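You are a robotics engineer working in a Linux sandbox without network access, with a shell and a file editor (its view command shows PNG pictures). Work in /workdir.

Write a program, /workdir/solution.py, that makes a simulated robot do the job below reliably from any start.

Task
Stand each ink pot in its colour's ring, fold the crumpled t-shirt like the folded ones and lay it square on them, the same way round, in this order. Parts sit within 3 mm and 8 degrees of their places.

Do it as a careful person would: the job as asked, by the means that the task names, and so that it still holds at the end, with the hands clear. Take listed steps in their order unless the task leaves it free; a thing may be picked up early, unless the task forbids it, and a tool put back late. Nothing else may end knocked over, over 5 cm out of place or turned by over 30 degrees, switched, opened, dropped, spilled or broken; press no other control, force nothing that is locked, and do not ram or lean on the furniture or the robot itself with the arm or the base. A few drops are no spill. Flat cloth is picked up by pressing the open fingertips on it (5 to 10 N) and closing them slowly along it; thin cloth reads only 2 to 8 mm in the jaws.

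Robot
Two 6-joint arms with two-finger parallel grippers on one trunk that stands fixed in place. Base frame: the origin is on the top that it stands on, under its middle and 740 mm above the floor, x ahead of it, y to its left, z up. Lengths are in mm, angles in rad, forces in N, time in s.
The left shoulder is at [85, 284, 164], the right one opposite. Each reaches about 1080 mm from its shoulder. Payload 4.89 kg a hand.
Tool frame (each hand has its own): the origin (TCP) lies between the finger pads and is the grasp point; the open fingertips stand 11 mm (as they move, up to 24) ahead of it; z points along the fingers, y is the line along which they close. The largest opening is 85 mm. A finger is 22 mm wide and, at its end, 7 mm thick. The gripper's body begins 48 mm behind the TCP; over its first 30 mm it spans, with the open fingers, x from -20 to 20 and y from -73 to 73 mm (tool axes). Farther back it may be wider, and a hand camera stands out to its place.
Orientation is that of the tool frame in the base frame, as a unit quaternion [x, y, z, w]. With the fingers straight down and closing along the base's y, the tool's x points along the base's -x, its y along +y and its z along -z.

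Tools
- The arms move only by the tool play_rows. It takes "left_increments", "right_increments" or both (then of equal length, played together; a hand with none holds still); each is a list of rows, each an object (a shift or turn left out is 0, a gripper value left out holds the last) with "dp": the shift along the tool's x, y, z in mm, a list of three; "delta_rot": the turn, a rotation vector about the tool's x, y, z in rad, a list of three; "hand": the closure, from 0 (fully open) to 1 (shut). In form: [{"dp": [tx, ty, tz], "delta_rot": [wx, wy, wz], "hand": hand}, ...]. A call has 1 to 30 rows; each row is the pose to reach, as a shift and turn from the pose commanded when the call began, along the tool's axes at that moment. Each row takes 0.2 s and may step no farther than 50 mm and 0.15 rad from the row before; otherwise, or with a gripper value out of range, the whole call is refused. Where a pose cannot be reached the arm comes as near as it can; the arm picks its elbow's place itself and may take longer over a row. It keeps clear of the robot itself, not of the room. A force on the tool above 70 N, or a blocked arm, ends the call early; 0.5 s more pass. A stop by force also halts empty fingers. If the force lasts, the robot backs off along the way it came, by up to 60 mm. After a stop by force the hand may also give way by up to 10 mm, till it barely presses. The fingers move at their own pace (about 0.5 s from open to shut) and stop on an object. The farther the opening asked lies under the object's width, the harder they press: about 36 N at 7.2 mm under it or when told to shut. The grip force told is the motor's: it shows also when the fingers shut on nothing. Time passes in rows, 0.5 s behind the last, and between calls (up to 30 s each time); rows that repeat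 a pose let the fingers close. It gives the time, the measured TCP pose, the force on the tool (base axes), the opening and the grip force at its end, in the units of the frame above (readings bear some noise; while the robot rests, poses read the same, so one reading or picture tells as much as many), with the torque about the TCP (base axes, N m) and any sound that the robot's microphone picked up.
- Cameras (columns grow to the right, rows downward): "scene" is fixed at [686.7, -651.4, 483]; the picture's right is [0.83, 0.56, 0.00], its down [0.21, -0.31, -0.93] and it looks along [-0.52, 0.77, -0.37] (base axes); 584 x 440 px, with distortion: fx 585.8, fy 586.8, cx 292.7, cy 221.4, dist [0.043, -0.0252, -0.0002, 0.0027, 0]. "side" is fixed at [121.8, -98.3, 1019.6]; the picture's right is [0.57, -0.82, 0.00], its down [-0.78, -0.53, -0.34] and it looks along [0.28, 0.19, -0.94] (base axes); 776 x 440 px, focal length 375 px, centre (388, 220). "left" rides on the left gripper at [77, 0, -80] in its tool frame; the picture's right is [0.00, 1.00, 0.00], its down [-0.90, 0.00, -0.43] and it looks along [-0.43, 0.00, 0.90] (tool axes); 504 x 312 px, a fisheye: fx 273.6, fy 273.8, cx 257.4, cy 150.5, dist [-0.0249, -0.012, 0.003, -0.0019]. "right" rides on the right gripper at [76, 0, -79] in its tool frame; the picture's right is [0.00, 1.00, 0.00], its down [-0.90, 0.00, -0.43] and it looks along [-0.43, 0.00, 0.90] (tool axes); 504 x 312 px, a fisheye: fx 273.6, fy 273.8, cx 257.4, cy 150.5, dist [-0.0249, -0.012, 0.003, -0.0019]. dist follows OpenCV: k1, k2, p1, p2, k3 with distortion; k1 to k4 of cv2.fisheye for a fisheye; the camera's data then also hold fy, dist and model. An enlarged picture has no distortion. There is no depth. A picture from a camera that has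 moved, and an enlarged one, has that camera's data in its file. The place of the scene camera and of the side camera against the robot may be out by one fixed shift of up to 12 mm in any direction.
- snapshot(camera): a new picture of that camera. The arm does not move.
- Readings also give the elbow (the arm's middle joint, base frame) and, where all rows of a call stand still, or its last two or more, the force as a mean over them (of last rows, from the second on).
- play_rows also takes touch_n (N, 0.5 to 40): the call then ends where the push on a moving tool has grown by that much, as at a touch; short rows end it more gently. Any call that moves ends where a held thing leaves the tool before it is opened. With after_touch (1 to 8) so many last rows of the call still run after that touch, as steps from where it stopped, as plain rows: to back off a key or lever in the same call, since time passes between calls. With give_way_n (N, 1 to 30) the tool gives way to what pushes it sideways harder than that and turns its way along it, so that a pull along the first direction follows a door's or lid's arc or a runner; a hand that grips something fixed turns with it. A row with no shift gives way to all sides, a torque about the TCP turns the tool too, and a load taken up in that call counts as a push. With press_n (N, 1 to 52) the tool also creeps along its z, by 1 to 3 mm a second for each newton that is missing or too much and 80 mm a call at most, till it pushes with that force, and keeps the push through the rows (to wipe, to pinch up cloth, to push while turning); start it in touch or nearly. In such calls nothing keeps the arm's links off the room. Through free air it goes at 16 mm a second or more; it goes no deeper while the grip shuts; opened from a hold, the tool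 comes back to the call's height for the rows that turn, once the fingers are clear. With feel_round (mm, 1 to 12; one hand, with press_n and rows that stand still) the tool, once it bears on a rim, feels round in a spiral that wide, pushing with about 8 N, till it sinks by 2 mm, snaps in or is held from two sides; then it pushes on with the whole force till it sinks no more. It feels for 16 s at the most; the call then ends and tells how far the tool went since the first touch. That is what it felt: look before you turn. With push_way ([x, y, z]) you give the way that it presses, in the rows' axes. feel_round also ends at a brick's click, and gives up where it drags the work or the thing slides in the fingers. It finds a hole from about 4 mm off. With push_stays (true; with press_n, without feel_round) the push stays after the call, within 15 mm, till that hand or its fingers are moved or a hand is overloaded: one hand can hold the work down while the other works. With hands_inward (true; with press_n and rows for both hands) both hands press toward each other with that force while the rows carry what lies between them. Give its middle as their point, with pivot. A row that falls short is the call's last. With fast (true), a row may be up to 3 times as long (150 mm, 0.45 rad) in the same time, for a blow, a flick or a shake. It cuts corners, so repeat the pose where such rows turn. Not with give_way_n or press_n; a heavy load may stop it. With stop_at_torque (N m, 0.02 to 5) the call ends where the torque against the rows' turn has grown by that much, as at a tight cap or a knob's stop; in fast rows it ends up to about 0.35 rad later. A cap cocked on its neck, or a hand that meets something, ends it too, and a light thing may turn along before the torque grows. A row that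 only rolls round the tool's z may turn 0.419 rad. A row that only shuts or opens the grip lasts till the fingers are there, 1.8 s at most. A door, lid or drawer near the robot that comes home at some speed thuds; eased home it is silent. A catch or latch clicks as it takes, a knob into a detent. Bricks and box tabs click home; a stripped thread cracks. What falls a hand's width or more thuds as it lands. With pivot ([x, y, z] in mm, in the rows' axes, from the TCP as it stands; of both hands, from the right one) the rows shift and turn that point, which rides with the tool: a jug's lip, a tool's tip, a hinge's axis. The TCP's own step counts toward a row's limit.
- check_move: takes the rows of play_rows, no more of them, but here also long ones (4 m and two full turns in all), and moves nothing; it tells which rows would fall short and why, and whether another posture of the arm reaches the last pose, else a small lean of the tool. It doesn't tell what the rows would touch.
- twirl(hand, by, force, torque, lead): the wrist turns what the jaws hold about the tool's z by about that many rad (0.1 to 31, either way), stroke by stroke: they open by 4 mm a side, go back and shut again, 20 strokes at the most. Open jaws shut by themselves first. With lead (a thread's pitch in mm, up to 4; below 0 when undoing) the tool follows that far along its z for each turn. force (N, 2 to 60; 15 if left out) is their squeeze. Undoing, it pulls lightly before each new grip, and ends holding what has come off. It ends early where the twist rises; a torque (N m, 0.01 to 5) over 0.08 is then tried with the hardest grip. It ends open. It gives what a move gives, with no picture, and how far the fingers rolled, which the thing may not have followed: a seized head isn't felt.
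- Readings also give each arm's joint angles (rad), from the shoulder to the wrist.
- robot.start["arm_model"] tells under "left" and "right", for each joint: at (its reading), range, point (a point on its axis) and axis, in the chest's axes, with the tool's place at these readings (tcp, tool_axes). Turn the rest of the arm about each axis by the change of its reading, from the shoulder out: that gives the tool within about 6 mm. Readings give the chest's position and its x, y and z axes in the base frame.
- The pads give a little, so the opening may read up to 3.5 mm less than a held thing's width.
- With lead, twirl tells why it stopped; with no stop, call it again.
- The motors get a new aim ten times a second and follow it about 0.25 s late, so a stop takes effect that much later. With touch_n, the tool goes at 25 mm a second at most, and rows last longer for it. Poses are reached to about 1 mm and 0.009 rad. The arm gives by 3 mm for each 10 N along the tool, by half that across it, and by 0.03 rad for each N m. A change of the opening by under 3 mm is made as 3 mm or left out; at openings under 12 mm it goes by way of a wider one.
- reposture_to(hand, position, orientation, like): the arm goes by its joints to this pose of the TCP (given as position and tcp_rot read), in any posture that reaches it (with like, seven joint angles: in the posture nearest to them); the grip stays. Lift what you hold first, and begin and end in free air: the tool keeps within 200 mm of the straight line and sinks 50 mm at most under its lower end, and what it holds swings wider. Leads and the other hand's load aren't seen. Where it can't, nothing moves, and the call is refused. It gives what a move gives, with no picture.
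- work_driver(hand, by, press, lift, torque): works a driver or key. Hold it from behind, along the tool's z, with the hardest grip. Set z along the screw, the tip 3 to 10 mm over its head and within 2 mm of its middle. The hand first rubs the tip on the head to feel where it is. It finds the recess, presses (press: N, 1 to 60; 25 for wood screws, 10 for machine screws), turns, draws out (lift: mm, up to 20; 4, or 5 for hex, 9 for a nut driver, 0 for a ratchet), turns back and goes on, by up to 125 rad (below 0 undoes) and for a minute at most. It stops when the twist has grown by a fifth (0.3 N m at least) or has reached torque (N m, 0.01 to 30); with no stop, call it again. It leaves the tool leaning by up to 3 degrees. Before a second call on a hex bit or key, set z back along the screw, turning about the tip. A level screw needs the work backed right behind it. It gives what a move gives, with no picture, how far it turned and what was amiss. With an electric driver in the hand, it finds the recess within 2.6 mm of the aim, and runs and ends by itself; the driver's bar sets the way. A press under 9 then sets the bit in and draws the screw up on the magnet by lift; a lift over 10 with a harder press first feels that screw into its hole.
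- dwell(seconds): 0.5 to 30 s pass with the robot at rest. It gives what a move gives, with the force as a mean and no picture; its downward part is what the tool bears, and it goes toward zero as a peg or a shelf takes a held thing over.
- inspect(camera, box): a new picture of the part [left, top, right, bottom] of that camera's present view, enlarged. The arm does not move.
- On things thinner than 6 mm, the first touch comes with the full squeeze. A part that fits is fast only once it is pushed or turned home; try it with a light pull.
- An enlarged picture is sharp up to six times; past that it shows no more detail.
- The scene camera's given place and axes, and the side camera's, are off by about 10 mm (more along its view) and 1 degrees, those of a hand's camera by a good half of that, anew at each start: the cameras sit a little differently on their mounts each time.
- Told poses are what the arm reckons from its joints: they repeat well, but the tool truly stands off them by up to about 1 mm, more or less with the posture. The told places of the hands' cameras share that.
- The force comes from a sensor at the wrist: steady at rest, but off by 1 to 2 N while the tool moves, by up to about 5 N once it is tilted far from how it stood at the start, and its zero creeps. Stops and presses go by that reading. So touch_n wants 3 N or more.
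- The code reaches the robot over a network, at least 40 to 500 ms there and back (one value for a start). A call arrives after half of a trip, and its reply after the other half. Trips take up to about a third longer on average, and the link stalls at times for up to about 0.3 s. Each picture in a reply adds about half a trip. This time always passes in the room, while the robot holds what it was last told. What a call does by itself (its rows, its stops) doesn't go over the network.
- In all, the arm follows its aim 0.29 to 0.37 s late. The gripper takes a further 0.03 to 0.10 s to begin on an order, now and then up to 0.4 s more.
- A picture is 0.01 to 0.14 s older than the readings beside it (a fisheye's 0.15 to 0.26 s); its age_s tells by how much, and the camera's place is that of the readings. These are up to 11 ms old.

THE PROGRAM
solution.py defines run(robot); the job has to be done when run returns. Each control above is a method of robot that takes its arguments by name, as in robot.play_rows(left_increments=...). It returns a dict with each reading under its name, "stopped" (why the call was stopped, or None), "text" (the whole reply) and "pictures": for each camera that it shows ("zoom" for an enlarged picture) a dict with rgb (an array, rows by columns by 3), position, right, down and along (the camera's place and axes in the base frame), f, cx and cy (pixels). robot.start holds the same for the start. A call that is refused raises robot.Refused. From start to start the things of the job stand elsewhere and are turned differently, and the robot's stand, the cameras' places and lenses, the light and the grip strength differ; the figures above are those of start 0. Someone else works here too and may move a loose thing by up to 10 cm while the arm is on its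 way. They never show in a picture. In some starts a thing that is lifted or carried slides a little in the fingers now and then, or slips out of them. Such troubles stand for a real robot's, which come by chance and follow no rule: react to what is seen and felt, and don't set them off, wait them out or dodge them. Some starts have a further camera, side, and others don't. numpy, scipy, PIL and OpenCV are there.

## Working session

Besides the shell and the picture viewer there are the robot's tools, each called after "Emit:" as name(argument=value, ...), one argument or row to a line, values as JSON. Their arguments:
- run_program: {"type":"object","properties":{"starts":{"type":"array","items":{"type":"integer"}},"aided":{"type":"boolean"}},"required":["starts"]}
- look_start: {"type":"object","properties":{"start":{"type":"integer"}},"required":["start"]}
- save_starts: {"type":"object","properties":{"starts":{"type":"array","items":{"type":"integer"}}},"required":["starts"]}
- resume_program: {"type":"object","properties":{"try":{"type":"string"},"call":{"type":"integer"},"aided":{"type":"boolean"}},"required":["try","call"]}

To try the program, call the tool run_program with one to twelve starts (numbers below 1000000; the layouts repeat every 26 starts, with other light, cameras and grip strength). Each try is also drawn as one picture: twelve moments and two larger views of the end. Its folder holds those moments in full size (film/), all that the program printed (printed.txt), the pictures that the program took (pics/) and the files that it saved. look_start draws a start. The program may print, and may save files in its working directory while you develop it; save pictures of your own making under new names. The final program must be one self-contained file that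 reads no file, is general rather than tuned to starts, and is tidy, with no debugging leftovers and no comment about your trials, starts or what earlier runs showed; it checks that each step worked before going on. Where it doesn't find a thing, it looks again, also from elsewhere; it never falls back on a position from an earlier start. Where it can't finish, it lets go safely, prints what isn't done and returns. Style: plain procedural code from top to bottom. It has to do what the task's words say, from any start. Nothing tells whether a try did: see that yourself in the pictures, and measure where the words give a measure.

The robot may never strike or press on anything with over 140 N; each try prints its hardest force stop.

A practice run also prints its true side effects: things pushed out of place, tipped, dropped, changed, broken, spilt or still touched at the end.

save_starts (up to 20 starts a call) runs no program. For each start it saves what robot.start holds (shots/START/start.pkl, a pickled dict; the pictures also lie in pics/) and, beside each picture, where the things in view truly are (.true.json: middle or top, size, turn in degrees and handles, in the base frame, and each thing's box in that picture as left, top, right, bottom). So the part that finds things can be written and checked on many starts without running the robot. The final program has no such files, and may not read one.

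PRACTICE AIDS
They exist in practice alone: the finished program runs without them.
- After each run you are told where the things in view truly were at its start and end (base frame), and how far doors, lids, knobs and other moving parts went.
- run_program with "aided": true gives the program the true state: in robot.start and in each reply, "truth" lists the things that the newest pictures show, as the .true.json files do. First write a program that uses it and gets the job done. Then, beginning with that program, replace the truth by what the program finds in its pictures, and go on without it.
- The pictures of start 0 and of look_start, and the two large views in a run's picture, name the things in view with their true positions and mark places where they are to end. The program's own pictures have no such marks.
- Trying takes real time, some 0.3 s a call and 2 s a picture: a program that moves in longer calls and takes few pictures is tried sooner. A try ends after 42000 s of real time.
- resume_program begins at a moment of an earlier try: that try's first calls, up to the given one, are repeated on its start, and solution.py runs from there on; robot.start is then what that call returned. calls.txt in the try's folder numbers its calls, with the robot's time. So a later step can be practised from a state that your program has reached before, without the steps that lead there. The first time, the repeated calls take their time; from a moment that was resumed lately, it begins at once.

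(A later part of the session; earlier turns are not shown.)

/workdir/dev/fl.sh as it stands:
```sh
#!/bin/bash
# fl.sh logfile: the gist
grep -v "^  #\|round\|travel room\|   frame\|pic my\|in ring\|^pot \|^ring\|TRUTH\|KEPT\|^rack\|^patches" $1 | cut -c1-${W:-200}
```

```bash
cd /workdir && cat src/50_pots.py
```

```text
# ---------------------------------------------------------------- the rack and the ink pots

RINGS, PITCH, RING, RACK_TOP = 5, 54., 24., 19.
POT_TOP, CAP, POT_RADIUS, SEAT = 49., 15.3, 16., 5.       # SEAT: how much higher a pot stands in its ring
POT_OPENING, GRIP_HEIGHT, CARRY_HEIGHT, LOOK_HEIGHT = 48., 42., 112., 125.
STANDING, LYING, ON_RACK = range(3)  # how a pot may be found, the likeliest first
PALE, VIVID = 0.3, 0.55              # strengths of colour: wood passes for a pale orange, but not for a vivid one


def ring_places(rack):
    return place(rack, PITCH * (np.arange(RINGS) - (RINGS - 1) / 2), 0)[:, :2]


def find_rings(picture, rack, reach):
    """Ring number -> middle, for the rings that show well near where they are thought to be."""
    fits = [fit_round(picture, ring, [(RING, RACK_TOP)], reach) for ring in ring_places(rack)]
    return {k: middle for k, (middle, share) in enumerate(fits) if share > 0.6}


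def rack_through(rings, rack):
    """The rack's frame that best fits these rings; one ring only shifts it."""
    found, expected = np.array(list(rings.values())), ring_places(rack)[list(rings)]
    turn = 0. if len(rings) < 2 else wrap(heading(np.polyfit(list(rings), found, 1)[0]) - rack[2])
    return frame(found.mean(0) + spin(UP, turn)[:2, :2] @ (rack[:2] - expected.mean(0)), rack[2] + turn)


def calibrate(hand, sights, anchors):
    """Find how the hand's camera sits on its mount from pictures of the rings. sights: (picture, ring number -> middle);
    anchors: where the other hand found the rings. Returns the rings."""
    seen = [(picture, list(rings), project(picture, [at(middle, RACK_TOP) for middle in rings.values()])) for picture, rings in sights]
    known = sorted({k for _, numbers, _ in seen for k in numbers})

    def spots(mount):
        return [dict(zip(numbers, on_plane(mounted(picture, mount), pixels, RACK_TOP)[:, :2])) for picture, numbers, pixels in seen]

    def middles(views):
        return {k: np.mean([view[k] for view in views if k in view], 0) for k in known}

    def misses(mount):
        views = spots(mount)
        mean = middles(views)
        return np.concatenate([view[k] - mean[k] for view in views for k in view] + [0.2 * (mean[k] - anchors[k]) for k in mean if k in anchors]
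                              + [0.4 * mount / MOUNT_PLAY])

    fit = optimize.least_squares(misses, STATE['mount'][hand], loss='soft_l1', f_scale=0.7)
    log('mount', hand, fit.x[:3], fit.x[3:] * 10, 'rms x10', 10 * np.std(fit.fun[:-6]), [len(numbers) for _, numbers, _ in seen])  # DEV
    STATE['mount'][hand] = fit.x
    return middles(spots(fit.x))


def study_rack(hand, rack, anchors):
    """Look at the rings from three sides, which places them and shows how the camera sits. Returns the rings and the pictures."""
    tag('rack' + hand[0])  # DEV
    sights = []
    for turn, ranges in ((0, (400, 500, 600)), (70, (220, 320, 450, 580)), (-70, (220, 320, 450, 580)), (35, (300, 450)), (-35, (300, 450))):
        views = [viewpoint(hand, rack, outward(hand, rack) + turn, away, 12) for away in ranges]
        views = [view for cost, view in views if cost < 90]
        if len(sights) == 3 or not views:
            continue
        travel_alone(hand, views[0], opening=OPENING)
        picture = take(hand)
        rings = find_rings(picture, rack, 18)
        if len(rings) > 2:
            sights.append((picture, rings))
            rack = rack if anchors else rack_through(rings, rack)
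    if len(sights) < (1 if anchors else 2):
        return {}, []
    return calibrate(hand, sights, anchors), [mounted(picture, STATE['mount'][hand]) for picture, _ in sights]


def hues(picture, rgb):
    """The colours in part of a picture, as steps away from grey. Also tells what is darker than the top."""
    all_tints, all_lights = tints(picture['rgb'])
    bare = bare_mask(all_tints, picture['clear'] > 0)
    bare = bare if bare.any() else ~bare
    tint, light = tints(rgb, 0.7)
    return tint - np.median(all_tints[bare], 0) - [0.2, 0.1], light < np.median(all_lights[bare]) - 0.25


def ring_colour(pictures, ring):
    """The ring's hue as a unit vector, or zeros for black. Glare pales a colour, but leaves it bright."""
    offsets = np.arange(-30., 31)
    band = abs(np.hypot(offsets[:, None], offsets) - (RING - 3)) < 1
    views = [(picture, *plan_view(picture, frame(ring, 0), offsets, offsets, RACK_TOP)) for picture in pictures]
    samples = np.vstack([np.c_[hues(picture, rgb)[0][band & seen], rgb[band & seen].max(1)] for picture, rgb, seen in views] + [np.zeros(3)])
    colour = samples[:, :2].mean(0)
    return unit(colour) * (np.linalg.norm(colour) > 0.5 or np.median(samples[:, 2]) > 180)


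def coloured(picture, colour, middle, offsets, z, vivid):
    """Where the picture, laid onto the level z about `middle`, shows this colour, and where it shows anything."""
    rgb, seen = plan_view(picture, frame(middle, 0), offsets, offsets, z)
    hue, dark = hues(picture, rgb)
    strength = np.linalg.norm(hue, axis=2)
    off = wrap(heading(hue.T).T - heading(colour))                     # shade turns a hue one way only: orange toward red
    return seen & ((-16 < off) & (off < 38) & (strength > vivid) if colour.any() else dark & (strength < 0.16)), seen


def on_rack(points):
    return outside(points, STATE['rack'], RACK_HALF) < 8


def search_grid(near, reach, fallen):
    """Offsets from a place, the points that they lead to, and at which of those a pot can be."""
    offsets = np.arange(-reach - 20., reach + 20, 2)
    grid = place(frame(near, 0), offsets[:, None], offsets[None])[..., :2]
    return offsets, grid, (on_rack(grid) == fallen) & (on_table(grid) > -10) & (np.linalg.norm(grid, axis=2) > 60)


def fit_pot(picture, guess, fallen):
    """Where the pot near `guess` stands, and how well its outline agrees: above 0 if well enough. A fallen one may lean."""
    middle, agreed = fit_round(picture, guess, [(CAP, POT_TOP + 12 * fallen), (POT_RADIUS, 12 * fallen)], 9)
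    return middle, agreed - (0.2 if fallen else 0.58)


def find_pot(picture, colour, near, reach, fallen=False):
    """Where a pot of this colour stands within `reach` of a place, or None: on the table, or `fallen` onto the rack."""
    offsets, grid, possible = search_grid(near, reach, fallen)
    best = 0, None
    for vivid in (VIVID, PALE) if colour.any() and not fallen else (VIVID,):
        like = coloured(picture, colour, near, offsets, POT_TOP + 12 * fallen, vivid)[0]
        labels, _ = ndimage.label(possible & (cv2.filter2D(like.astype(np.float32), -1, disc(6) / disc(6).sum()) > 0.8))
        for k in 1 + np.argsort(-np.bincount(labels.ravel())[1:])[:5]:
            # The cap is the end of the patch that lies farthest from the camera, or lies just beyond it where glare has bleached it.
            patch = grid[labels == k]
            away = np.linalg.norm(patch - picture['position'][:2], axis=1)
            end = patch[away > away.max() - 10].mean(0)
            for beyond in (0, 24):
                middle, agreed = fit_pot(picture, end + beyond * unit(end - picture['position'][:2]), fallen)
                if agreed - beyond / 480 > best[0] and on_rack(middle) == fallen:
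                    best = agreed, middle
                if best[0] > 0.32:
                    return best[1]
        if best[0] > 0.17:
            break
    return best[1]


def find_lying(pictures, colour, heap):
    """The middles of the patches of this colour that are like a pot on its side, the likeliest first.
    A patch counts for more the more pictures show it, and for little beside the heap, whose shadows pass for black."""
    offsets, grid, possible = search_grid(STATE['rack'], 480, False)
    patches = []
    for picture in pictures:
        like, seen = coloured(picture, colour, STATE['rack'], offsets, POT_RADIUS, VIVID)
        labels, _ = ndimage.label(closed(opened(like & possible, 2), 7))           # the label parts the colour in two
        for k in 1 + np.argsort(-np.bincount(labels.ravel())[1:])[:8]:
            middle, sides, _ = cv2.minAreaRect(grid[labels == k].astype(np.float32))
            likeness = 1 - abs(np.log(np.add(sorted(sides), 2) / [2 * POT_RADIUS, POT_TOP])).sum()
            if likeness > 0.15:
                patches.append((likeness * (0.1 if any(distance(middle, point) < 30 for point in heap) else 1), np.array(middle)))
    spots = []
    for likeness, middle in sorted(patches, key=lambda patch: -patch[0] - sum(like for like, there in patches if distance(there, patch[1]) < 30)):
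        if all(distance(middle, spot) > 30 for spot in spots):
            spots.append(middle)
    log('lying', spots, [(100 * like, there) for like, there in patches])  # DEV
    return spots[:3]


def fit_lying(picture, guess):
    """The frame of the pot that lies near `guess`, with u toward its cap, or None. The cap is the narrower end."""
    steps = colour_steps(picture, guess, POT_RADIUS, 65.)
    marks = np.array([(u, side * POT_RADIUS, side * 90) for side in (1, -1) for u in np.arange(-21, 22, 2)]
                     + [(side * POT_TOP / 2, v, 90 - side * 90) for side in (1, -1) for v in np.arange(-12, 13, 3)])
    places = place(frame(guess, 0), *np.meshgrid(*[np.arange(-24, 25)] * 2))[..., :2].reshape(-1, 2)
    best = -1, None
    for angle in range(0, 180, 4):
        outline = place(frame((0, 0), angle), marks[:, 0], marks[:, 1])[:, :2]
        scores = np.minimum(steps(places[:, None] + outline, direction(angle + marks[:, 2]), 2.), 3.).mean(1)
        if scores.max() > best[0]:
            best = scores.max(), frame(places[scores.argmax()], angle)
    F = best[1]
    edge, clear = nearest_edges(steps, place(F, marks[:, 0], marks[:, 1])[:, :2], direction(F[2] + marks[:, 2]))
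    widths = edge[:22] + edge[22:44]
    log('  lies', F, 'score x10', 10 * best[0], 'agree', 100 * np.mean((abs(edge) < 2) & (clear > 0.3)), 'widths x10', np.round(10 * widths))  # DEV
    if np.mean((abs(edge) < 2) & (clear > 0.3)) < 0.65:
        return None
    return frame(F, F[2] + 180 * (np.median(widths[:6]) < np.median(widths[-6:])))


def stands_in_ring(picture, colour, ring):
    """Whether a cap of this colour shows over the ring, in a picture taken from the side. The paler it is, the surer its outline must be."""
    offsets = np.arange(-24., 25)
    shows = []
    for vivid in (VIVID, PALE):
        like, seen = coloured(picture, colour, ring, offsets, POT_TOP + SEAT, vivid)
        cap = seen & (np.hypot(offsets[:, None], offsets) < CAP - 3)
        shows.append(cap.sum() > 100 and like[cap].mean() > 0.55)
        log('  in ring?', 100 * like[cap].sum() / max(cap.sum(), 1))  # DEV
    return shows[0] or fit_round(picture, ring, [(CAP, POT_TOP + SEAT)], 3)[1] > (0.62 if shows[1] else 0.75)


def over_ring(ring, R):
    """The pose from which the camera sees the ring past the pot in the hand."""
    return at(ring - 85 * max(R[2, 0], 0) * unit(R[:2, 0]), LOOK_HEIGHT + 10), R


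def finger_cost(spot, yaw, pitch, opening, neighbours):
    """How cramped the open fingers are between the neighbours."""
    fingers = [frame(spot[:2] + side * (opening / 2 + 7) * direction(yaw + 90), yaw) for side in (1, -1)]
    gap = min((outside(neighbours[:, :2], F, [11 + abs(pitch) / 3, 7]) - neighbours[:, 2]).min() for F in fingers)
    return max(18 - gap, 0) ** 2 / 3


def plan_pot(pot, ring, neighbours, hands):
    """The cost, the hand, and its rotations at the pot and at the ring, that leave most room to the fingers and the arm.
    There is no rotation at the ring for a pot that is first stood on a free spot: one that is hard to get at, or may lean."""
    options = []
    yaws = np.arange(0, 360, 10)
    at_ring = STATE['rack'][2] + np.array([0, 20, -20, 40, -40, 180, 160, 200, 140, 220])
    for hand in hands:
        for pitch in (0, 18, -18, -32, -45, -56):
            costs = []
            for spot, turns in ((pot, yaws), (ring, at_ring)):
                R = np.array([down(yaw, pitch) for yaw in turns])
                stops = [[at(spot, z)] * len(R) for z in (GRIP_HEIGHT, LOOK_HEIGHT)] + [[over_ring(ring, r)[0] for r in R]] * (spot is ring)
                room = np.min([room_alone(hand, np.array(p), R) for p in stops], axis=0)
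                costs.append(crowding(room) + abs(wrap(turns - outward(hand, spot))) ** 2 / 1500 + abs(pitch) + 12 * (hand != hands[0]))
            costs[0] += [finger_cost(pot, yaw, pitch, POT_OPENING, neighbours) for yaw in yaws]
            total = costs[0][:, None] + costs[1] + abs(wrap(yaws[:, None] - at_ring)) / 20 + abs(wrap(2 * (at_ring - at_ring[0]))) / 10
            i, j = np.unravel_index(total.argmin(), total.shape)
            options.append((costs[0].min() + 200, hand, down(yaws[costs[0].argmin()], pitch), None))
            if not on_rack(pot):
                options.append((total.min(), hand, down(yaws[i], pitch), down(at_ring[j], pitch)))
    log('pot plan', [(o[0], o[1][0], np.degrees(np.arcsin(o[2][2, 0])), o[3] is not None) for o in sorted(options, key=lambda o: o[0])[:3]])  # DEV
    return min(options, key=lambda option: option[0])


def plan_lying(F, neighbours, hands):
    """The cost, the hand, its pose at a lying pot, the pot's width there, and the pitch at which to put the pot down.
    A quarter turn in pitch stands it up; where there is no room for that, it is first laid on a free spot."""
    grips = [(0, -45, 90), (0, -58, 90), (180, 45, -90), (180, 32, -90)] + [(turn, pitch, 0) for turn in (0, 90, 180, 270) for pitch in (0, -32, -50)]
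    options = []
    for hand in hands:
        for turn, pitch, righting in grips:
            p, R = tip_pose(place(F, -10. * bool(righting), 0, 3.), down(F[2] + turn, pitch))
            size = POT_TOP if turn % 180 else 2 * POT_RADIUS
            room = room_alone(hand, [p, at(p, LOOK_HEIGHT)], [R, R]).min()
            cost = crowding(room) + finger_cost(p, F[2] + turn, pitch, size + 16, neighbours) + (0 if righting else 90 + abs(pitch))
            options.append((cost, hand, (p, R), size, pitch + righting))
    return min(options, key=lambda option: option[0])


def neighbours_of(k, pots, heap):
    """What the fingers must keep off near pot k, as x, y and radius."""
    others = [at(pot, POT_RADIUS) for n, pot in pots.items() if n != k and pot is not None]
    if on_rack(pots[k]):
        rack = [at(ring, POT_RADIUS) for ring in ring_places(STATE['rack']) if distance(ring, pots[k]) > RING]
    else:
        rack = place(STATE['rack'], *np.meshgrid(np.arange(-130, 131, 20), (-22, 22)), 4.).reshape(-1, 3)
    return np.vstack([rack, np.c_[heap, np.full(len(heap), 4.)]] + others)


def search_pots(hands, colours, wanted, tried, heap):
    """Look about the rack for these pots, from place after place. Returns the likeliest sighting of each: ring number -> (posture, place).
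    A sighting counts for less each time that it has been tried in vain."""
    tag('search')  # DEV
    sightings, pictures = {k: [] for k in wanted}, []

    def note(k, posture, spot, rank=0):
        if spot is not None:
            failures = sum((n, how) == (k, posture) and distance(there, spot) < 30 for n, how, there in tried)
            sightings[k].append((posture + 1.2 * rank + 3 * failures, posture, spot))

    for u, v in ((0, 0), (0, 170), (0, -170), (-170, 100), (170, 100), (-170, -100), (170, -100)):
        if not wanted:
            break
        target = place(STATE['rack'], u, v)
        cost, view, hand = min(((*viewpoint(hand, target, outward(hand, target), 400, 12), hand) for hand in hands), key=lambda o: o[0])
        if cost < 90:
            travel_alone(hand, view, opening=OPENING)
            pictures.append(take(hand))
            for k in wanted:
                note(k, STANDING, find_pot(pictures[-1], colours[k], target, 350))
            wanted = [k for k in wanted if all(doubt for doubt, _, _ in sightings[k])]
    for k in wanted:
        for rank, spot in enumerate(find_lying(pictures, colours[k], heap)):
            note(k, LYING, spot, rank)
        for picture in pictures[:3]:
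            note(k, ON_RACK, find_pot(picture, colours[k], STATE['rack'], 170, True))
    return {k: min(found, key=lambda sighting: sighting[0])[1:] for k, found in sightings.items() if found}


def pick_pot(k, hands, colours, pots, heap):
    """Close in on pot k, looking again on the way, and grip it. Returns the hand and its rotation for the ring, or None."""
    tag('pot')  # DEV
    cost, hand, R, R_ring = plan_pot(pots[k], ring_places(STATE['rack'])[k], neighbours_of(k, pots, heap), hands)
    if cost > 500:
        raise GiveUp('an ink pot is out of reach')
    fallen = bool(on_rack(pots[k]))
    grip = GRIP_HEIGHT + 10 * fallen
    opening = POT_OPENING + 14 * fallen
    travel_alone(hand, (at(pots[k], LOOK_HEIGHT + 20 * fallen), R), CARRY_HEIGHT, opening)
    for height in (grip + 40 + 10 * fallen, grip):
        picture, expected = take(hand), pots[k]
        picture['clear'] = finger_mask(picture, width(hand))           # this close, the pot is in front of the rest of the robot
        middle, agreed = fit_pot(picture, expected, fallen) if height == grip else (None, 0)
        pots[k] = middle if agreed > 0.15 else find_pot(picture, colours[k], expected, 130, fallen)
        log('pot', k, pots[k], 'truth', dev_pot(pots[k]))  # DEV
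        if pots[k] is None or distance(pots[k], expected) > 15:
            move({hand: [(at(pose(hand)[0], LOOK_HEIGHT), R)]})
            return None
        over, there = (at(pots[k], pose(hand)[0][2]), R), (at(pots[k], height), R)
        why = move({hand: [over, there, there]}, 30) if height > grip else move({hand: [over, there]}, 14, touch_n=6)
        if why:
            break
    if not why:
        jaws([hand], 0)
    if why or abs(width(hand) - 2 * POT_RADIUS) > 3.5 + 5 * fallen:
        leave_pot(hand)
        pots[k] = None
        return None
    return hand, R_ring


def holds_pot(hand):
    return width(hand) > POT_RADIUS


def carry(hand, goal):
    travel({hand: goal, other_hand(hand): rest_pose(other_hand(hand))}, CARRY_HEIGHT, slowness=2)


def leave_pot(hand):
    """Open the fingers, if they are shut, and lift them clear."""
    p, R = pose(hand)
    shut = STATE['reading'][hand + '_finger_force'] > 5
    move({hand: [(p, R), (at(p, max(p[2], LOOK_HEIGHT)), R)]}, openings={hand: max(POT_OPENING, width(hand) + 16 * shut)})


def load(hand):
    """The force (N) and the torque (N mm) on the tool."""
    return np.array([STATE['reading'][hand + '_force'], 1000 * np.array(STATE['reading'][hand + '_torque'])])


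def lower_into(hand, aim, R):
    """Lower the held pot till it bears. Where that is on the rim, step away from the side that bears it. Returns whether it went in."""
    seated, free, lift = GRIP_HEIGHT + SEAT, load(hand), 0
    for _ in range(8):
        move({hand: [(at(aim, pose(hand)[0][2] + lift), R), (at(aim, seated - 8), R)]}, 14, touch_n=6)
        p = pose(hand)[0]
        if not holds_pot(hand) or not 8 < p[2] - seated < 26:
            return holds_pot(hand) and p[2] - seated <= 8
        play({hand: [(p - 4 * UP, R)] * 3})
        force, torque = load(hand) - free
        log('   bears', force, torque, 'at', (np.cross(UP, torque) - GRIP_HEIGHT * force)[:2] / max(force[2], 1))  # DEV
        lift = 7 * (force[2] > 3)                                      # a pot that no longer bears has slid past the rim
        aim = aim - 1.3 * unit((np.cross(UP, torque) - GRIP_HEIGHT * force)[:2]) if lift else pose(hand)[0][:2]
    return False


def seat_pot(hand, k, colour, R):
    """Carry the held pot to ring k and lower it in. Returns whether it went in; the fingers stay shut."""
    tag('ring')  # DEV
    for _ in range(3):
        ring = ring_places(STATE['rack'])[k]
        carry(hand, over_ring(ring, R))
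        if not holds_pot(hand):
            return False
        picture = take(hand)
        ring, agreed = fit_round(picture, ring, [(RING, RACK_TOP)], 6)
        log('ring', k, ring, 'expected', ring_places(STATE['rack'])[k], 'colour off x10', 10 * np.linalg.norm(ring_colour([picture], ring) - colour))  # DEV
        if agreed > 0.5 and np.linalg.norm(ring_colour([picture], ring) - colour) < 0.7:
            STATE['rack'] = rack_through({k: ring}, STATE['rack'])
            ring = ring + dev_offset(k)  # DEV
            return holds_pot(hand) and lower_into(hand, ring, R)
        refind_rack(hand)
    return False


def refind_rack(hand):
    """The rack is not where it was: find it from higher up."""
    tag('rack')  # DEV
    old = STATE['rack']
    carry(hand, viewpoint(hand, old, outward(hand, old), 420, 15)[1])
    picture = take(hand)
    bare, seen, _ = overview([picture])
    rack, _ = find_rack(ndimage.binary_fill_holes(closed(seen & ~bare & (on_table(MAP) > 12), 3)), bare)
    for guess in [old] if rack is None else [frame(rack, old[2] + wrap(2 * (rack[2] - old[2])) / 2), old]:
        rings = find_rings(picture, guess, 16)
        if rings:
            STATE['rack'] = rack_through(rings, guess)
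            return


def put_pot_down(hand, neighbours, pitch):
    """Put the held pot on a free spot beside the rack, with the fingers at this pitch. Returns the spot."""
    p, R = pose(hand)
    spots = place(STATE['rack'], *np.meshgrid(np.arange(-200, 201, 25), (-180, -150, -120, -90, 90, 120, 150, 180)), 30.).reshape(-1, 3)
    gaps = (np.linalg.norm(spots[:, None, :2] - neighbours[:, :2], axis=2) - neighbours[:, 2]).min(1)
    options = []
    for turn in range(-90, 91, 30):
        turned = np.tile(down(heading(R[:, 1]) - 90 + turn, pitch), (len(spots), 1, 1))
        room = np.min([room_alone(hand, spots, turned), room_alone(hand, spots + 82 * UP, turned), gaps - 35, on_table(spots) - 60], axis=0)
        cost = crowding(room) + np.linalg.norm(spots - p, axis=1) / 10 + abs(turn) / 10
        options.append((cost.min(), spots[cost.argmin()], turned[0]))
    _, spot, R = min(options, key=lambda option: option[0])
    carry(hand, (at(spot, CARRY_HEIGHT), R))
    if holds_pot(hand):
        move({hand: [(at(spot, 16), R)]}, 14, touch_n=5)
    return spot[:2]


def right_pot(near, hands, neighbours):
    """Look straight down at a pot that lies on its side, take it, and put it down on a free spot, upright if the grip allows."""
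    tag('lying')  # DEV
    cost, view, hand = min(((*viewpoint(hand, near, outward(hand, near) + turn, 240), hand) for hand in hands for turn in (0, 60, -60)), key=lambda o: o[0])
    if cost > 90:
        return
    travel_alone(hand, view, opening=OPENING)
    F = fit_lying(take(hand, box_about(hand, project(take(hand), at(near, POT_RADIUS)), 75)), near)
    if F is None:
        return
    cost, hand, (p, R), size, pitch = plan_lying(F, neighbours, hands)
    log('lying plan', F, cost, hand, heading(R[:, 1]) - 90 - F[2], np.degrees(np.arcsin(R[2, 0])), size, pitch)  # DEV
    if cost > 400:
        raise GiveUp('an ink pot has fallen over out of reach')
    travel_alone(hand, (at(p, CARRY_HEIGHT), R), CARRY_HEIGHT, size + 16)
    if move({hand: [(p, R)]}, 14, touch_n=6) is None:
        jaws([hand], 0)
        if abs(width(hand) - size) < 3.5:
            put_pot_down(hand, neighbours, pitch)
    leave_pot(hand)


def check_pots(hands, colours):
    """The numbers of the rings in which the right pot is seen to stand."""
    tag('check')  # DEV
    standing = set()
    for side in (1, -1):
        target = place(STATE['rack'], 0, side * 200)
        cost, view, hand = min(((*viewpoint(hand, target, STATE['rack'][2] + turn, 360, 9), hand) for hand in hands for turn in (0, 180)), key=lambda o: o[0])
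        if cost < 90 and len(standing) < RINGS:
            travel_alone(hand, view, opening=OPENING)
            picture = take(hand)
            standing |= {k for k, ring in enumerate(ring_places(STATE['rack'])) if stands_in_ring(picture, colours[k], ring)}
    return standing


def move_pots(hands, colours, pots, heap):
    """Bring these pots (ring number -> place, or None) to their rings."""
    tried, postures = [], dict.fromkeys(pots, STANDING)
    for _ in range(3 * len(pots) + 5):
        for k, sighting in search_pots(hands, colours, [k for k in pots if pots[k] is None], tried, heap).items():
            postures[k], pots[k] = sighting
        pots = {k: pot for k, pot in pots.items() if pot is not None}
        if not pots:
            return
        # Fallen pots come first, then those with most room about them.
        k = max(pots, key=lambda k: 400 * (postures[k] != STANDING) - 200 * (sum(n == k for n, _, _ in tried) // 2)
                + min([distance(pots[k], pots[n]) for n in pots if n != k] + [200]))
        tried.append((k, postures[k], pots[k]))
        log('TRY', k, postures[k], pots[k])  # DEV
        standing = [pots.get(n, ring) for n, ring in enumerate(ring_places(STATE['rack'])) if n != k]
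        STATE['blocks'] = [(STATE['rack'], RACK_HALF, RACK_TOP)] + [(frame(pot, 0), 12., POT_TOP + SEAT) for pot in standing]
        if postures[k] == LYING:
            right_pot(pots[k], hands, neighbours_of(k, pots, heap))
            pots[k] = None
            continue
        grip = pick_pot(k, hands, colours, pots, heap)
        if grip is None:
            continue
        hand, R = grip
        if R is not None and seat_pot(hand, k, colours[k], R):
            del pots[k]
        else:
            spot = put_pot_down(hand, neighbours_of(k, pots, heap), np.degrees(np.arcsin(pose(hand)[1][2, 0]))) if holds_pot(hand) else None
            postures[k], pots[k] = STANDING, spot if holds_pot(hand) else None
        leave_pot(hand)


def stand_pots(pictures, rack, heap):
    """Stand each pot in the ring of its colour."""
    hands, anchors, close = [], {}, []
    for hand in sorted(HANDS, key=lambda hand: distance(rack, FOOT[hand])):
        rings, views = study_rack(hand, rack, anchors)
        if rings and not anchors:
            anchors, rack = rings, rack_through(rings, rack)
        hands, close = hands + [hand] * (len(views) > 1), close + views
    if not anchors:
        raise GiveUp('the rings of the rack were not found')
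    STATE.update(rack=rack, calibrated=hands)
    colours = [ring_colour(close, ring) for ring in ring_places(rack)]
    pots = dict.fromkeys(range(RINGS))
    for picture in close + [mounted(picture, STATE['mount'][picture['hand']]) for picture in pictures]:
        pots.update({k: find_pot(picture, colours[k], rack, 400) for k in pots if pots[k] is None})
    log('colours x10', [10 * c for c in colours], 'pots', pots)  # DEV
    if dev_skip('pots'): return  # DEV
    dev_topple(hands, colours, pots, heap)  # DEV
    for _ in range(2):
        move_pots(hands, colours, pots, heap)
        pots = dict.fromkeys(set(range(RINGS)) - check_pots(hands, colours))
        if not pots:
            return
    raise GiveUp(f'{len(pots)} of the ink pots could not be stood in their rings')
```

```bash
cd /workdir && cut -c1-260 runs/050_start339/log.txt | sed -n '/TRY 3 0 \[452/,$p' | head -90; ls runs/050_start339/my | tail -30
```

```text
TRY 3 0 [452.2, 32.1]
pot plan [[6.5, 'r', 0.0, True], [42.6, 'r', -18.0, True], [47.5, 'r', 18.0, True]]
   travel room 49.5
  #56 t=137.3 real=180 rows=6  l:[511, 584, 260] e=1 F=[0.8, -0.3, 0.6]  w=85.3 r:[452, 32, 125] e=0 F=[-1.5, -0.1, -0.5]  w=48.3  
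  pic my/023_pot call 57
   round [451.8, 33.2] grow -5.8 share 78.3
   round [451.2, 55.1] grow 23.3 share 45.0
pot 3 [451.8, 33.2] truth [0.2, 0.8]
  #58 t=139.6 real=183 rows=4  r:[451, 34, 83] e=1 F=[-0.5, 0.1, 0.0]  w=48.3  
  pic my/024_pot call 59
   round [452.0, 33.4] grow -9.9 share 85.0
pot 3 [452.0, 33.4] truth [-0.0, 0.6]
  #60 t=142.9 real=186 rows=4 {'touch_n': 6} r:[453, 34, 41] e=1 F=[-1.3, -1.1, 0.6] [0.14, -0.19, 0.02] w=48.3  
  #61 t=145.1 real=189 rows=1  r:[452, 34, 41] e=0 F=[-0.9, -0.9, -0.1]  w=31.5  
   travel room 41.3
  #62 t=146.8 real=191 rows=16  l:[511, 584, 260] e=0 F=[0.6, -0.3, 0.8]  w=85.3 r:[435, 34, 114] e=192 F=[-0.3, 0.1, -0.7]  w=0.0 stopped in row 5 (right hand): the held thing left the tool; the commanded pose  
  TEXT time_s: 146.8 | left_position: [510.8, 584.0, 260.1] | left_tcp_rot: [-0.175, 0.985, 0.001, 0.001] | left_force: [0.6, -0.3, 0.8] | left_torque: [0.02, 0.08, -0.02] | left_width: 85.3 | left_finger_force: 0.1 | lef ... 0.0, 1.801, 2.145, 1.571, -0.984] 
  #63 t=148.6 real=192 rows=2  r:[435, 33, 125] e=0 F=[-0.4, -0.3, -0.7]  w=48.3  
   travel room 47.0
  #64 t=150.5 real=194 rows=5  l:[511, 584, 260] e=0 F=[0.6, -0.6, 0.7]  w=85.3 r:[313, 12, 304] e=0 F=[0.2, -0.4, 0.1]  w=85.3  
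  pic my/025_search call 65
   round [386.2, 33.8] grow -12.8 share 35.0
   round [403.6, 39.5] grow 1.3 share 38.3
   round [-82.3, 317.8] grow 18.3 share 11.7
   round [-88.5, 333.4] grow 3.6 share 23.3
   round [386.9, 33.5] grow -11.1 share 31.7
   round [403.7, 40.2] grow 1.0 share 35.0
   round [443.2, 192.6] grow 24.9 share 15.0
   round [443.2, 200.5] grow 22.4 share 21.7
   round [337.6, 227.1] grow -0.4 share 6.7
   round [350.6, 240.9] grow -0.3 share 10.0
   round [442.1, 203.4] grow 17.6 share 23.3
   round [462.1, 241.9] grow -29.3 share 28.3
   travel room 36.3
  #66 t=152.8 real=197 rows=3  l:[512, 585, 260] e=1 F=[0.7, 0.0, 1.2]  w=85.3 r:[204, -56, 290] e=1 F=[0.6, 0.7, -0.5]  w=85.3  
  pic my/026_search call 67
   round [-209.9, 211.2] grow 9.7 share 11.7
   round [-211.6, 217.9] grow -9.9 share 18.3
   travel room 37.4
  #68 t=155.8 real=200 rows=7  l:[511, 584, 260] e=1 F=[0.4, 0.3, 0.5]  w=85.3 r:[438, 129, 302] e=2 F=[-0.1, 0.1, 0.0]  w=85.3  
  pic my/027_search call 69
   round [160.8, 455.1] grow 2.3 share 0.0
   round [161.9, 473.7] grow 0.0 share 0.0
   round [400.1, 40.7] grow -21.6 share 60.0
   round [395.1, 20.3] grow -16.1 share 33.3
   round [287.6, 272.4] grow 14.0 share 11.7
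   round [273.9, 274.5] grow -1.5 share 10.0
   travel room 49.5
  #70 t=159.1 real=204 rows=8  l:[511, 584, 260] e=0 F=[0.4, -0.4, 1.0]  w=85.3 r:[379, -196, 304] e=1 F=[0.2, -0.4, -0.2]  w=85.3  
  pic my/028_search call 71
   round [533.7, -46.9] grow 32.3 share 21.7
   round [550.5, -31.8] grow 22.9 share 18.3
   round [465.1, -12.6] grow 1.4 share 11.7
   round [477.9, 6.7] grow 4.8 share 10.0
   round [286.4, 127.9] grow 12.4 share 11.7
   round [292.7, 155.2] grow 12.7 share 8.3
   travel room 49.3
  #72 t=161.7 real=207 rows=5  l:[511, 584, 260] e=0 F=[0.6, -0.2, 0.5]  w=85.3 r:[520, -52, 303] e=1 F=[0.7, -0.4, 0.4]  w=85.3  
  pic my/029_search call 73
   round [201.7, 275.4] grow 3.6 share 0.0
   round [194.9, 289.0] grow 22.7 share 28.3
   round [428.6, 28.5] grow -4.7 share 53.3
   round [422.1, 39.0] grow -17.0 share 38.3
   round [690.7, 109.1] grow 24.0 share 18.3
   round [710.0, 126.9] grow 10.5 share 13.3
   round [405.9, 32.3] grow -9.6 share 55.0
   round [390.0, 47.1] grow 1.2 share 38.3
   round [509.2, -14.0] grow 2.7 share 18.3
   round [527.3, -17.2] grow -12.4 share 36.7
   travel room 28.8
  #74 t=165.0 real=210 rows=8  l:[511, 584, 260] e=0 F=[0.4, -0.2, 1.7]  w=85.3 r:[221, 105, 306] e=1 F=[-0.7, -0.1, -0.1]  w=85.3  
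  pic my/030_search call 75
   round [378.8, 38.9] grow -15.8 share 43.3
   round [400.4, 37.6] grow -20.7 share 80.0
   round [-60.2, 365.0] grow 5.0 share 13.3
   round [-92.0, 362.8] grow 8.9 share 11.7
   round [346.2, 537.4] grow 0.0 share 0.0
   round [335.9, 562.6] grow 0.0 share 0.0
   round [441.5, 528.6] grow 5.2 share 15.0
   round [446.6, 537.8] grow 17.6 share 0.0
   round [246.7, 320.8] grow 1.6 share 5.0
   round [248.5, 352.3] grow 0.0 share 0.0
   round [378.9, 38.9] grow -15.6 share 43.3
   round [401.0, 40.5] grow -12.1 share 35.0
TRY 3 0 [400.4, 37.6]
pot plan [[6.3, 'r', 0.0, True], [42.3, 'r', -18.0, True], [46.6, 'r', 18.0, True]]
   travel room 32.8
  #76 t=168.1 real=213 rows=6  l:[512, 584, 260] e=1 F=[0.4, -0.1, 1.9]  w=85.3 r:[400, 38, 124] e=1 F=[-0.4, 0.0, -0.1]  w=48.3  
  pic my/031_pot call 77
   round [404.5, 29.8] grow -24.1 share 56.7
045_search.pkl
045_search.png
046_pot.pkl
046_pot.png
047_pot.pkl
047_pot.png
048_ring.pkl
048_ring.png
049_pot.pkl
049_pot.png
050_pot.pkl
050_pot.png
051_ring.pkl
051_ring.png
052_check.pkl
052_check.png
053_search.pkl
053_search.png
054_search.pkl
054_search.png
055_search.pkl
055_search.png
056_search.pkl
056_search.png
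057_search.pkl
057_search.png
058_search.pkl
058_search.png
059_check.pkl
059_check.png
```

```bash
cd /workdir && cut -c1-260 runs/050_start350/log.txt | head -50; ls runs/050_start350/my | head -20; cat src/40_room.py
```

```text
   travel room 59.4
  #1 t=2.2 real=2 rows=7  l:[405, 400, 485] e=0 F=[0.2, 0.5, -1.9]  w=85.1 r:[375, -181, 485] e=1 F=[-1.0, 0.3, -0.3]  w=85.1  
  pic my/001_survey call 2
  pic my/002_survey call 3
rack [0.8, [508.0, 316.0, 136.0]]
patches []
edges [[135.0, 384.7], [-45.0, 424.3]] walls [[180.0, 235.0], [135.0, 384.7]]
   travel room 62.6
  #4 t=10.0 real=15 rows=14  l:[690, 532, 449] e=2 F=[0.4, -0.2, -0.1]  w=85.1 r:[428, -728, 261] e=1 F=[0.2, 0.1, 0.2]  w=85.1  
  pic my/003_survey call 5
rack [0.8, [504.0, 316.0, 136.0]]
patches [[-0.8, 828.0, 576.1, np.True_], [-0.8, 1168.9, 788.1, np.False_]]
edges [[135.5, 377.4], [-44.5, 425.8]] walls [[180.0, 235.0], [135.5, 377.4]]
   travel room 63.1
  #6 t=15.7 real=25 rows=6  l:[864, 687, 335] e=1 F=[0.6, -0.7, 1.3]  w=85.1 r:[427, -730, 260] e=2 F=[0.0, -0.2, 0.1]  w=85.1  
  pic my/004_survey call 7
rack [0.8, [504.0, 316.0, 136.0]]
patches [[-0.8, 828.0, 576.1, np.True_], [-0.9, 1136.9, 826.1, np.True_]]
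edges [[45.5, 1562.8], [135.5, 377.4], [-44.5, 425.3]] walls [[180.0, 235.0], [45.5, 1562.8], [135.5, 377.4]]
   travel room 46.1
  #8 t=21.9 real=35 rows=11  l:[557, 305, 304] e=2 F=[-0.3, 0.9, -0.6]  w=85.1 r:[428, -729, 260] e=0 F=[-0.3, 0.0, 0.2]  w=85.1  
  pic my/005_rackl call 9
   round [566.1, 248.5] grow -4.5 share 100.0
   round [527.3, 287.0] grow -5.9 share 100.0
   round [488.5, 325.5] grow -5.4 share 100.0
   round [483.8, 332.4] grow 13.9 share 41.7
   round [412.0, 404.0] grow -22.4 share 40.0
   travel room 47.7
  #10 t=25.2 real=39 rows=9  l:[519, 371, 124] e=1 F=[0.0, -0.4, 0.1]  w=85.1 r:[428, -728, 260] e=1 F=[-0.4, -0.1, 0.3]  w=85.1  
  pic my/006_rackl call 11
   round [565.3, 244.6] grow 0.3 share 100.0
   round [526.3, 283.4] grow -0.3 share 100.0
   round [487.2, 322.4] grow 2.4 share 100.0
   round [445.8, 362.5] grow 10.7 share 18.3
   round [401.2, 403.7] grow -24.3 share 46.7
   travel room 35.9
  #12 t=30.2 real=44 rows=18  l:[494, 266, 124] e=1 F=[0.1, 0.4, -0.8]  w=85.1 r:[428, -729, 260] e=0 F=[-0.4, 0.1, 0.2]  w=85.1  
  pic my/007_rackl call 13
   round [570.7, 247.1] grow 2.8 share 65.0
   round [531.2, 286.2] grow 1.0 share 100.0
   round [491.9, 325.2] grow 2.4 share 100.0
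   round [453.1, 367.5] grow 8.0 share 21.7
   round [422.7, 401.0] grow -11.6 share 21.7
mount left [-2.9, -2.1, 3.6] [0.2, 0.2, 0.9] rms x10 1.0 [3, 3, 3]
   travel room 37.9
  #14 t=37.6 real=51 rows=25  l:[510, 584, 260] e=1 F=[0.5, -0.6, 0.2]  w=85.1 r:[468, 278, 308] e=5 F=[-0.1, -0.4, 0.5]  w=85.1  
  pic my/008_rackr call 15
   round [564.9, 235.2] grow -2.2 share 100.0
   round [526.5, 273.7] grow -3.8 share 100.0
   round [488.1, 312.1] grow -2.4 share 100.0
001_survey.pkl
001_survey.png
002_survey.pkl
002_survey.png
003_survey.pkl
003_survey.png
004_survey.pkl
004_survey.png
005_rackl.pkl
005_rackl.png
006_rackl.pkl
006_rackl.png
007_rackl.pkl
007_rackl.png
008_rackr.pkl
008_rackr.png
009_rackr.pkl
009_rackr.png
010_rackr.pkl
010_rackr.png


# ---------------------------------------------------------------- the table and what is on it

BASE = frame((0, 0), 0)
CELL = 4.
MAP_X, MAP_Y = np.arange(-400, 1400, CELL), np.arange(-1000, 1200, CELL)
MAP = place(BASE, MAP_X[:, None], MAP_Y[None])[..., :2]
RACK_HALF = np.array([140., 32.])


def overview(pictures):
    """A map from several pictures: where the bare top shows, what was seen at all, and its tints."""
    bare, colours, nearest = np.zeros(MAP.shape[:2], bool), np.zeros(MAP.shape), np.full(MAP.shape[:2], 1000.)
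    for picture in pictures:
        rgb, seen = plan_view(picture, BASE, MAP_X, MAP_Y, 5.)
        tint, _ = tints(rgb, 0.8)
        away = np.linalg.norm(MAP - picture['position'][:2], axis=2)
        better = ndimage.binary_erosion(seen, iterations=3) & (away < nearest)
        bare[better], colours[better], nearest[better] = bare_mask(tint, seen)[better], tint[better], away[better]
    return bare, nearest < 1000, colours


def find_edges(bare, seen, warmth):
    """The top's straight edges as (outward normal, distance from the origin), and those of them at which a wall rises."""
    labels, _ = ndimage.label(opened(bare, 3))
    top = np.isin(labels, 1 + np.nonzero(np.bincount(labels.ravel())[1:] * CELL ** 2 > 250 ** 2)[0])
    if not top.any():
        return [], []
    outer = MAP[top & ~ndimage.binary_erosion(top)]
    rim = MAP[top & ndimage.binary_dilation(seen & ~top) & ndimage.binary_erosion(seen, iterations=5)]
    normals = direction(np.arange(0, 360, 0.5))
    limits = np.percentile(outer @ normals.T, 99, axis=0) - [[0], [12], [24], [36]]      # parts seen from afar may spill over an edge
    support = np.array([(abs(rim @ normals.T - limit) < 10).sum(0) for limit in limits])
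    limits, support = limits[support.argmax(0), np.arange(len(normals))], support.max(0).reshape(4, -1)
    best = support.sum(0).argmax()
    edges, walls = [], []
    for k in np.nonzero(support[:, best] * CELL > 200)[0] * support.shape[1] + best:
        along = rim @ normals[k]
        edges.append((normals[k], np.median(along[abs(along - limits[k]) < 14])))
        beyond = seen & (abs(MAP @ normals[k] - edges[-1][1] - 90) < 60)
        if not beyond.any() or np.median(warmth[beyond]) < np.median(warmth[top]) + 0.3:         # the floor is wood, the walls are grey
            walls.append(edges[-1])
    return edges, walls


def on_table(points):
    """How far these points are inside the top's edges."""
    points = np.asarray(points)[..., :2]
    return np.min([limit - points @ normal for normal, limit in STATE['edges']] + [np.full(points.shape[:-1], 1000.)], axis=0)


def find_rack(things, bare):
    """The frame of the long block that has bare top along both of its sides, or None, and whether that is beyond doubt."""
    offsets = place(BASE, *np.meshgrid(*[np.arange(-44, 45) * CELL] * 2, indexing='ij'))
    best = 0.55, None
    for angle in range(0, 180, 4):
        q = local(frame((0, 0), angle), offsets)
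        parts = [(things, (abs(q) < RACK_HALF - 6).all(2))] + [(bare, (abs(q - [0, side * 52]) < [RACK_HALF[0], 8]).all(2)) for side in (1, -1)]
        shares = np.array([cv2.filter2D(mask.astype(np.float32), -1, (part / part.sum()).astype(np.float32)) for mask, part in parts])
        score = shares[0] * np.minimum(shares[1:].min(0) + 0.2, 1)
        if score.max() > best[0]:
            best = score.max(), frame(MAP.reshape(-1, 2)[score.argmax()], angle)
    log('rack', best)  # DEV
    return best[1], best[0] > 0.75


def find_garments(things, seen, colours):
    """The large patches on the top, the squarest first: middle, and whether all of it was in view. Glare, unlike cloth, has no sharp outline."""
    labels, count = ndimage.label(opened(things, 6))
    steps = cv2.morphologyEx(colours[..., 0], cv2.MORPH_GRADIENT, disc(2))
    patches = []
    for k in range(1, count + 1):
        points = MAP[labels == k]
        if len(points) * CELL ** 2 > 110 ** 2:
            border = ndimage.binary_dilation(labels == k, iterations=3) & (labels != k)
            fill = len(points) * CELL ** 2 / np.prod(np.add(cv2.minAreaRect(points.astype(np.float32))[1], CELL))
            if np.median(steps[ndimage.binary_dilation(labels == k) & border]) > 0.06:
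                patches.append((-fill, *points.mean(0), seen[border].mean() > 0.9))
    log('patches', patches)  # DEV
    return [(np.array([x, y]), whole) for _, x, y, whole in sorted(patches)]


def read_overview(pictures):
    """Note the edges and walls; returns the rack's frame, whether that is sure, and the garments."""
    bare, seen, colours = overview(pictures)
    STATE['edges'], walls = find_edges(bare, seen, colours[..., 0] - colours[..., 1])
    STATE['walls'] = STATE['walls'][:1] + walls
    things = seen & ~bare & (on_table(MAP) > 12)
    rack, sure = find_rack(ndimage.binary_fill_holes(closed(things, 3)), bare)
    if rack is not None:
        things &= outside(MAP, rack, RACK_HALF) > 15
    return rack, sure, find_garments(things, seen, colours)


def survey():
    """Look the top over, from further places while something is missing. Returns the pictures, the rack, the heap and the pile."""
    tag('survey')  # DEV
    views = {hand: viewpoint(hand, target, 0, 590)[1] for hand, target in (('left', (370, 400)), ('right', (340, -180)))}
    travel(views)
    pictures = [take(hand) for hand in HANDS]
    further, targets = [(800, 550), (650, 50), (250, 650), (350, -550)], []
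    for attempt in range(9):
        rack, sure, garments = read_overview(pictures)
        doubtful = [rack] if rack is not None and not sure and all(distance(rack, target) > 80 for target in targets) else []
        log('edges', [(heading(n), d) for n, d in STATE['edges']], 'walls', [(heading(n), d) for n, d in STATE['walls']])  # DEV
        for in_part in (False, attempt > 3):
            middles = [middle for middle, whole in garments if whole or in_part]
            if rack is not None and not doubtful and len(middles) == 2:
                return pictures, rack, middles[1], middles[0]
        cut = doubtful or [middle for middle, whole in garments if not whole and attempt < 4]
        if not cut and not further:
            break
        target = cut[attempt % len(cut)] if cut else further.pop(0)
        targets.append(target)
        cost, view, hand = min(((*viewpoint(hand, target, outward(hand, target), 560, 8), hand) for hand in HANDS), key=lambda o: o[0])
        if cost < 100:
            travel_alone(hand, view)
            pictures.append(take(hand))
    raise GiveUp('the rack, the t-shirt or the pile was not found')
```

```bash
cd /workdir && W=260 dev/fl.sh runs/050_start352/log.txt | tail -40;  ls runs/050_start352/my | tail -12
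```

```text
look right 18.2 [1341.6, 57.9]
plan 69.1 {'left': [[786, 158, 24, 0, 0], [446, 178, 40, -6, -8]], 'right': [[266, -358, 27, -14, -14], [268, -35, 38, 0, 0]]}
   askew {'left': 0.0, 'right': 0.0} room 29.8
look right 12.2 [704.5, 76.4]
look right 17.8 [1058.0, 62.1]
look right 18.2 [1161.2, 72.3]
plan 71.9 {'left': [[786, 157, 24, 0, 0], [446, 178, 40, -6, -8]], 'right': [[267, -358, 27, -14, -14], [268, -35, 38, 0, 0]]}
   askew {'left': 0.0, 'right': 0.0} room 29.8
   moved? 2448.0 of 7704.0
look right 16.9 [1727.5, 63.4]
look right 19.1 [2153.7, 58.8]
look right 22.9 [2153.7, 58.8]
sleeves [[490.3, -138.8, -45.0], [581.7, -476.9, 90.0]] [705.3, 1037.6]
BEST [800.0, [505.0, -55.0, -40.0]] of 23397
BEST [554.6, [640.0, -160.0, 10.0]] of 16361
plan 325.9 {'left': [[502, -127, 25, -28, -29], [722, 67, 35, 3, -15]], 'right': [[582, -477, 24, 0, 0], [793, -339, 36, 0, 0]]}
   askew {'left': 0.0, 'right': 0.0} room 19.2
      why left 46 {'wall2': [19, 0, [502.0, -127.0, 25.0]]}
look right 16.6 [1857.9, 57.1]
look right 19.4 [2168.8, 57.8]
look right 23.4 [2224.7, 58.7]
sleeves [[360.5, -566.7, 90.0], [631.3, -563.7, -252.9]] [1031.4, 1137.6]
plan 2.6 {'right': [[360, -567, 24, 0, 0], [320, -435, 34, -3, 9]], 'left': [[511, 584, 260, 0, 0], [511, 584, 260, 0, 0]]}
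   askew {'right': 0.0} room 35.3
   moved? 3116.2 of 9342.0
look right 13.9 [1990.9, 66.0]
look right 16.1 [2511.7, 59.7]
look right 19.9 [2539.8, 61.0]
sleeves [[512.4, -157.6, -46.5], [442.5, -634.5, 90.0]] [733.7, 1121.7]
BEST [800.0, [505.0, -55.0, -40.0]] of 23397
BEST [793.0, [640.0, -160.0, 10.0]] of 16361
plan 562.1 {'left': [[520, -142, 25, -18, -36], [723, 68, 37, -1, -18]], 'right': [[443, -634, 24, 0, 0], [793, -339, 36, 0, 0]]}
   askew {'left': 20.0, 'right': 0.0} room 18.2
      why left 48 {'wall2': [18, 7, [531.0, -221.0, 168.0]]}
look right 16.9 [2005.6, 55.0]
look right 19.1 [2265.9, 57.7]
look right 23.0 [2358.1, 57.7]
sleeves [[382.8, -290.1, -43.5], [324.1, -567.1, -4.2]] [780.0, 1021.8]
BEST [800.0, [505.0, -55.0, -40.0]] of 23397
GAVE UP there is no place where both arms can work the t-shirt and bring it to the pile
066_heap.pkl
066_heap.png
066_heap_o.jpg
067_heap.pkl
067_heap.png
067_heap_o.jpg
068_heap.pkl
068_heap.png
068_heap_o.jpg
069_heap.pkl
069_heap.png
069_heap_o.jpg
```

```bash
cd /workdir && W=260 dev/fl.sh runs/050_start352/log.txt | head -50; ls runs/050_start352/my | grep -v pkl | sed -n 30,80p | tr '\n' ' '
```

```text
edges [[135.0, 373.4], [-45.0, 435.6]] walls [[180.0, 235.0], [135.0, 373.4]]
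edges [[135.0, 373.4], [-45.0, 429.9]] walls [[180.0, 235.0], [135.0, 373.4]]
edges [[45.0, 1564.1], [135.0, 373.4], [-45.0, 427.1]] walls [[180.0, 235.0], [45.0, 1564.1], [135.0, 373.4]]
edges [[44.0, 1566.2], [134.0, 387.1]] walls [[180.0, 235.0], [44.0, 1566.2], [134.0, 387.1]]
edges [[44.0, 1566.2], [134.0, 387.1]] walls [[180.0, 235.0], [44.0, 1566.2], [134.0, 387.1]]
mount left [-0.1, -1.3, -0.8] [-7.0, -0.9, -1.1] rms x10 1.1 [5, 5, 4]
mount right [-2.6, -6.3, 11.5] [-7.8, 1.6, -1.3] rms x10 0.8 [5, 4, 4]
colours x10 [[9.9, -1.6], [4.1, -9.1], [-5.9, -8.1], [-10.0, 0.1], [0.0, -0.0]] pots {0: [826.9, 286.9], 1: [671.9, 276.5], 2: [755.3, 228.8], 3: [477.3, 515.7], 4: [629.8, 507.7]}
TRY 3 0 [477.3, 515.7]
TRY 4 0 [629.8, 507.7]
TRY 1 0 [671.9, 276.5]
TRY 0 0 [826.9, 286.9]
TRY 0 0 [861.0, 351.2]
TRY 2 0 [755.3, 228.8]
look left 45.2 [389.0, 100.0]
pile [1107.5, 811.1, 135.8] [220.4, 192.8] scoops [6.4, -0.5] votes x10 18.9
home [1107.5, 811.1, 135.8] [220.4, 192.8] berth [713.7, 405.9, 135.8]
   piles (t) [[[362.2, 614.8], 31.0, 91.0], [[352.3, 610.6], 10.0, 89.0]]
look left 15.8 [415.5, 100.0]
sleeves [[894.9, 707.9, 267.9], [866.2, 485.2, 59.7]] [1403.2, 1212.2]
plan 0.0 {'left': [[866, 485, 24, 0, 0], [701, 300, 32, 0, 0]], 'right': [[428, -729, 260, 0, 0], [428, -729, 260, 0, 0]]}
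   askew {'left': 0.0} room 49.1
   moved? 0.0 of 9204.8
look left 9.3 [770.1, 96.0]
look left 18.8 [781.1, 96.5]
look left 22.8 [781.1, 96.5]
sleeves [[817.9, 678.8, -56.9], [706.5, 287.9, -19.1]] [1334.8, 958.7]
BEST [800.0, [505.0, -55.0, -40.0]] of 23397
BEST [234.8, [460.0, -40.0, -50.0]] of 16361
plan 82.9 {'left': [[818, 679, 24, 0, 0], [695, 6, 37, -5, -17]], 'right': [[704, 280, 27, 6, 18], [382, -262, 36, 0, 0]]}
   askew {'left': 0.0, 'right': 0.0} room 29.3
   moved? 0.0 of 9135.0
look right 12.2 [699.5, 78.0]
look right 17.8 [1043.8, 62.5]
look right 18.2 [1326.2, 58.6]
plan 69.2 {'left': [[786, 158, 24, 0, 0], [446, 178, 40, -6, -8]], 'right': [[266, -358, 27, -14, -14], [268, -35, 38, 0, 0]]}
   askew {'left': 0.0, 'right': 0.0} room 29.8
   moved? 2110.5 of 7258.5
look right 12.2 [693.0, 79.3]
look right 17.8 [1052.6, 62.0]
look right 18.2 [1141.1, 72.3]
plan 69.2 {'left': [[786, 158, 24, 0, 0], [446, 178, 40, -6, -8]], 'right': [[266, -358, 27, -14, -14], [268, -35, 38, 0, 0]]}
   askew {'left': 0.0, 'right': 0.0} room 29.8
look right 12.2 [695.4, 77.6]
look right 17.8 [1068.8, 62.0]
look right 18.2 [1357.6, 58.7]
plan 68.8 {'left': [[786, 158, 24, 0, 0], [446, 178, 40, -6, -8]], 'right': [[265, -358, 27, -14, -14], [268, -35, 38, 0, 0]]}
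   askew {'left': 0.0, 'right': 0.0} room 29.8
   moved? 2207.2 of 7350.8
look right 12.2 [715.2, 76.9]
030_check.png 031_pile.png 031_pile_o.jpg 032_heap.png 032_heap_o.jpg 033_heap.png 034_heap.png 034_heap_o.jpg 035_heap.png 035_heap_o.jpg 036_heap.png 036_heap_o.jpg 037_heap.png 038_hang.png 039_swung.png 039_swung_o.jpg 040_swung.png 040_swung_o.jpg 041_swung.png 041_swung_o.jpg 042_swung.png 043_swung.png 043_swung_o.jpg 044_swung.png 044_swung_o.jpg 045_swung.png 045_swung_o.jpg 046_swung.png 046_swung_o.jpg 047_swung.png 047_swung_o.jpg 048_swung.png 048_swung_o.jpg 049_swung.png 050_swung.png 050_swung_o.jpg 051_swung.png 051_swung_o.jpg 052_swung.png 052_swung_o.jpg 053_swung.png 053_swung_o.jpg 054_swung.png 054_swung_o.jpg 055_swung.png 055_swung_o.jpg 056_swung.png 057_heap.png 057_heap_o.jpg 058_heap.png 058_heap_o.jpg 
```

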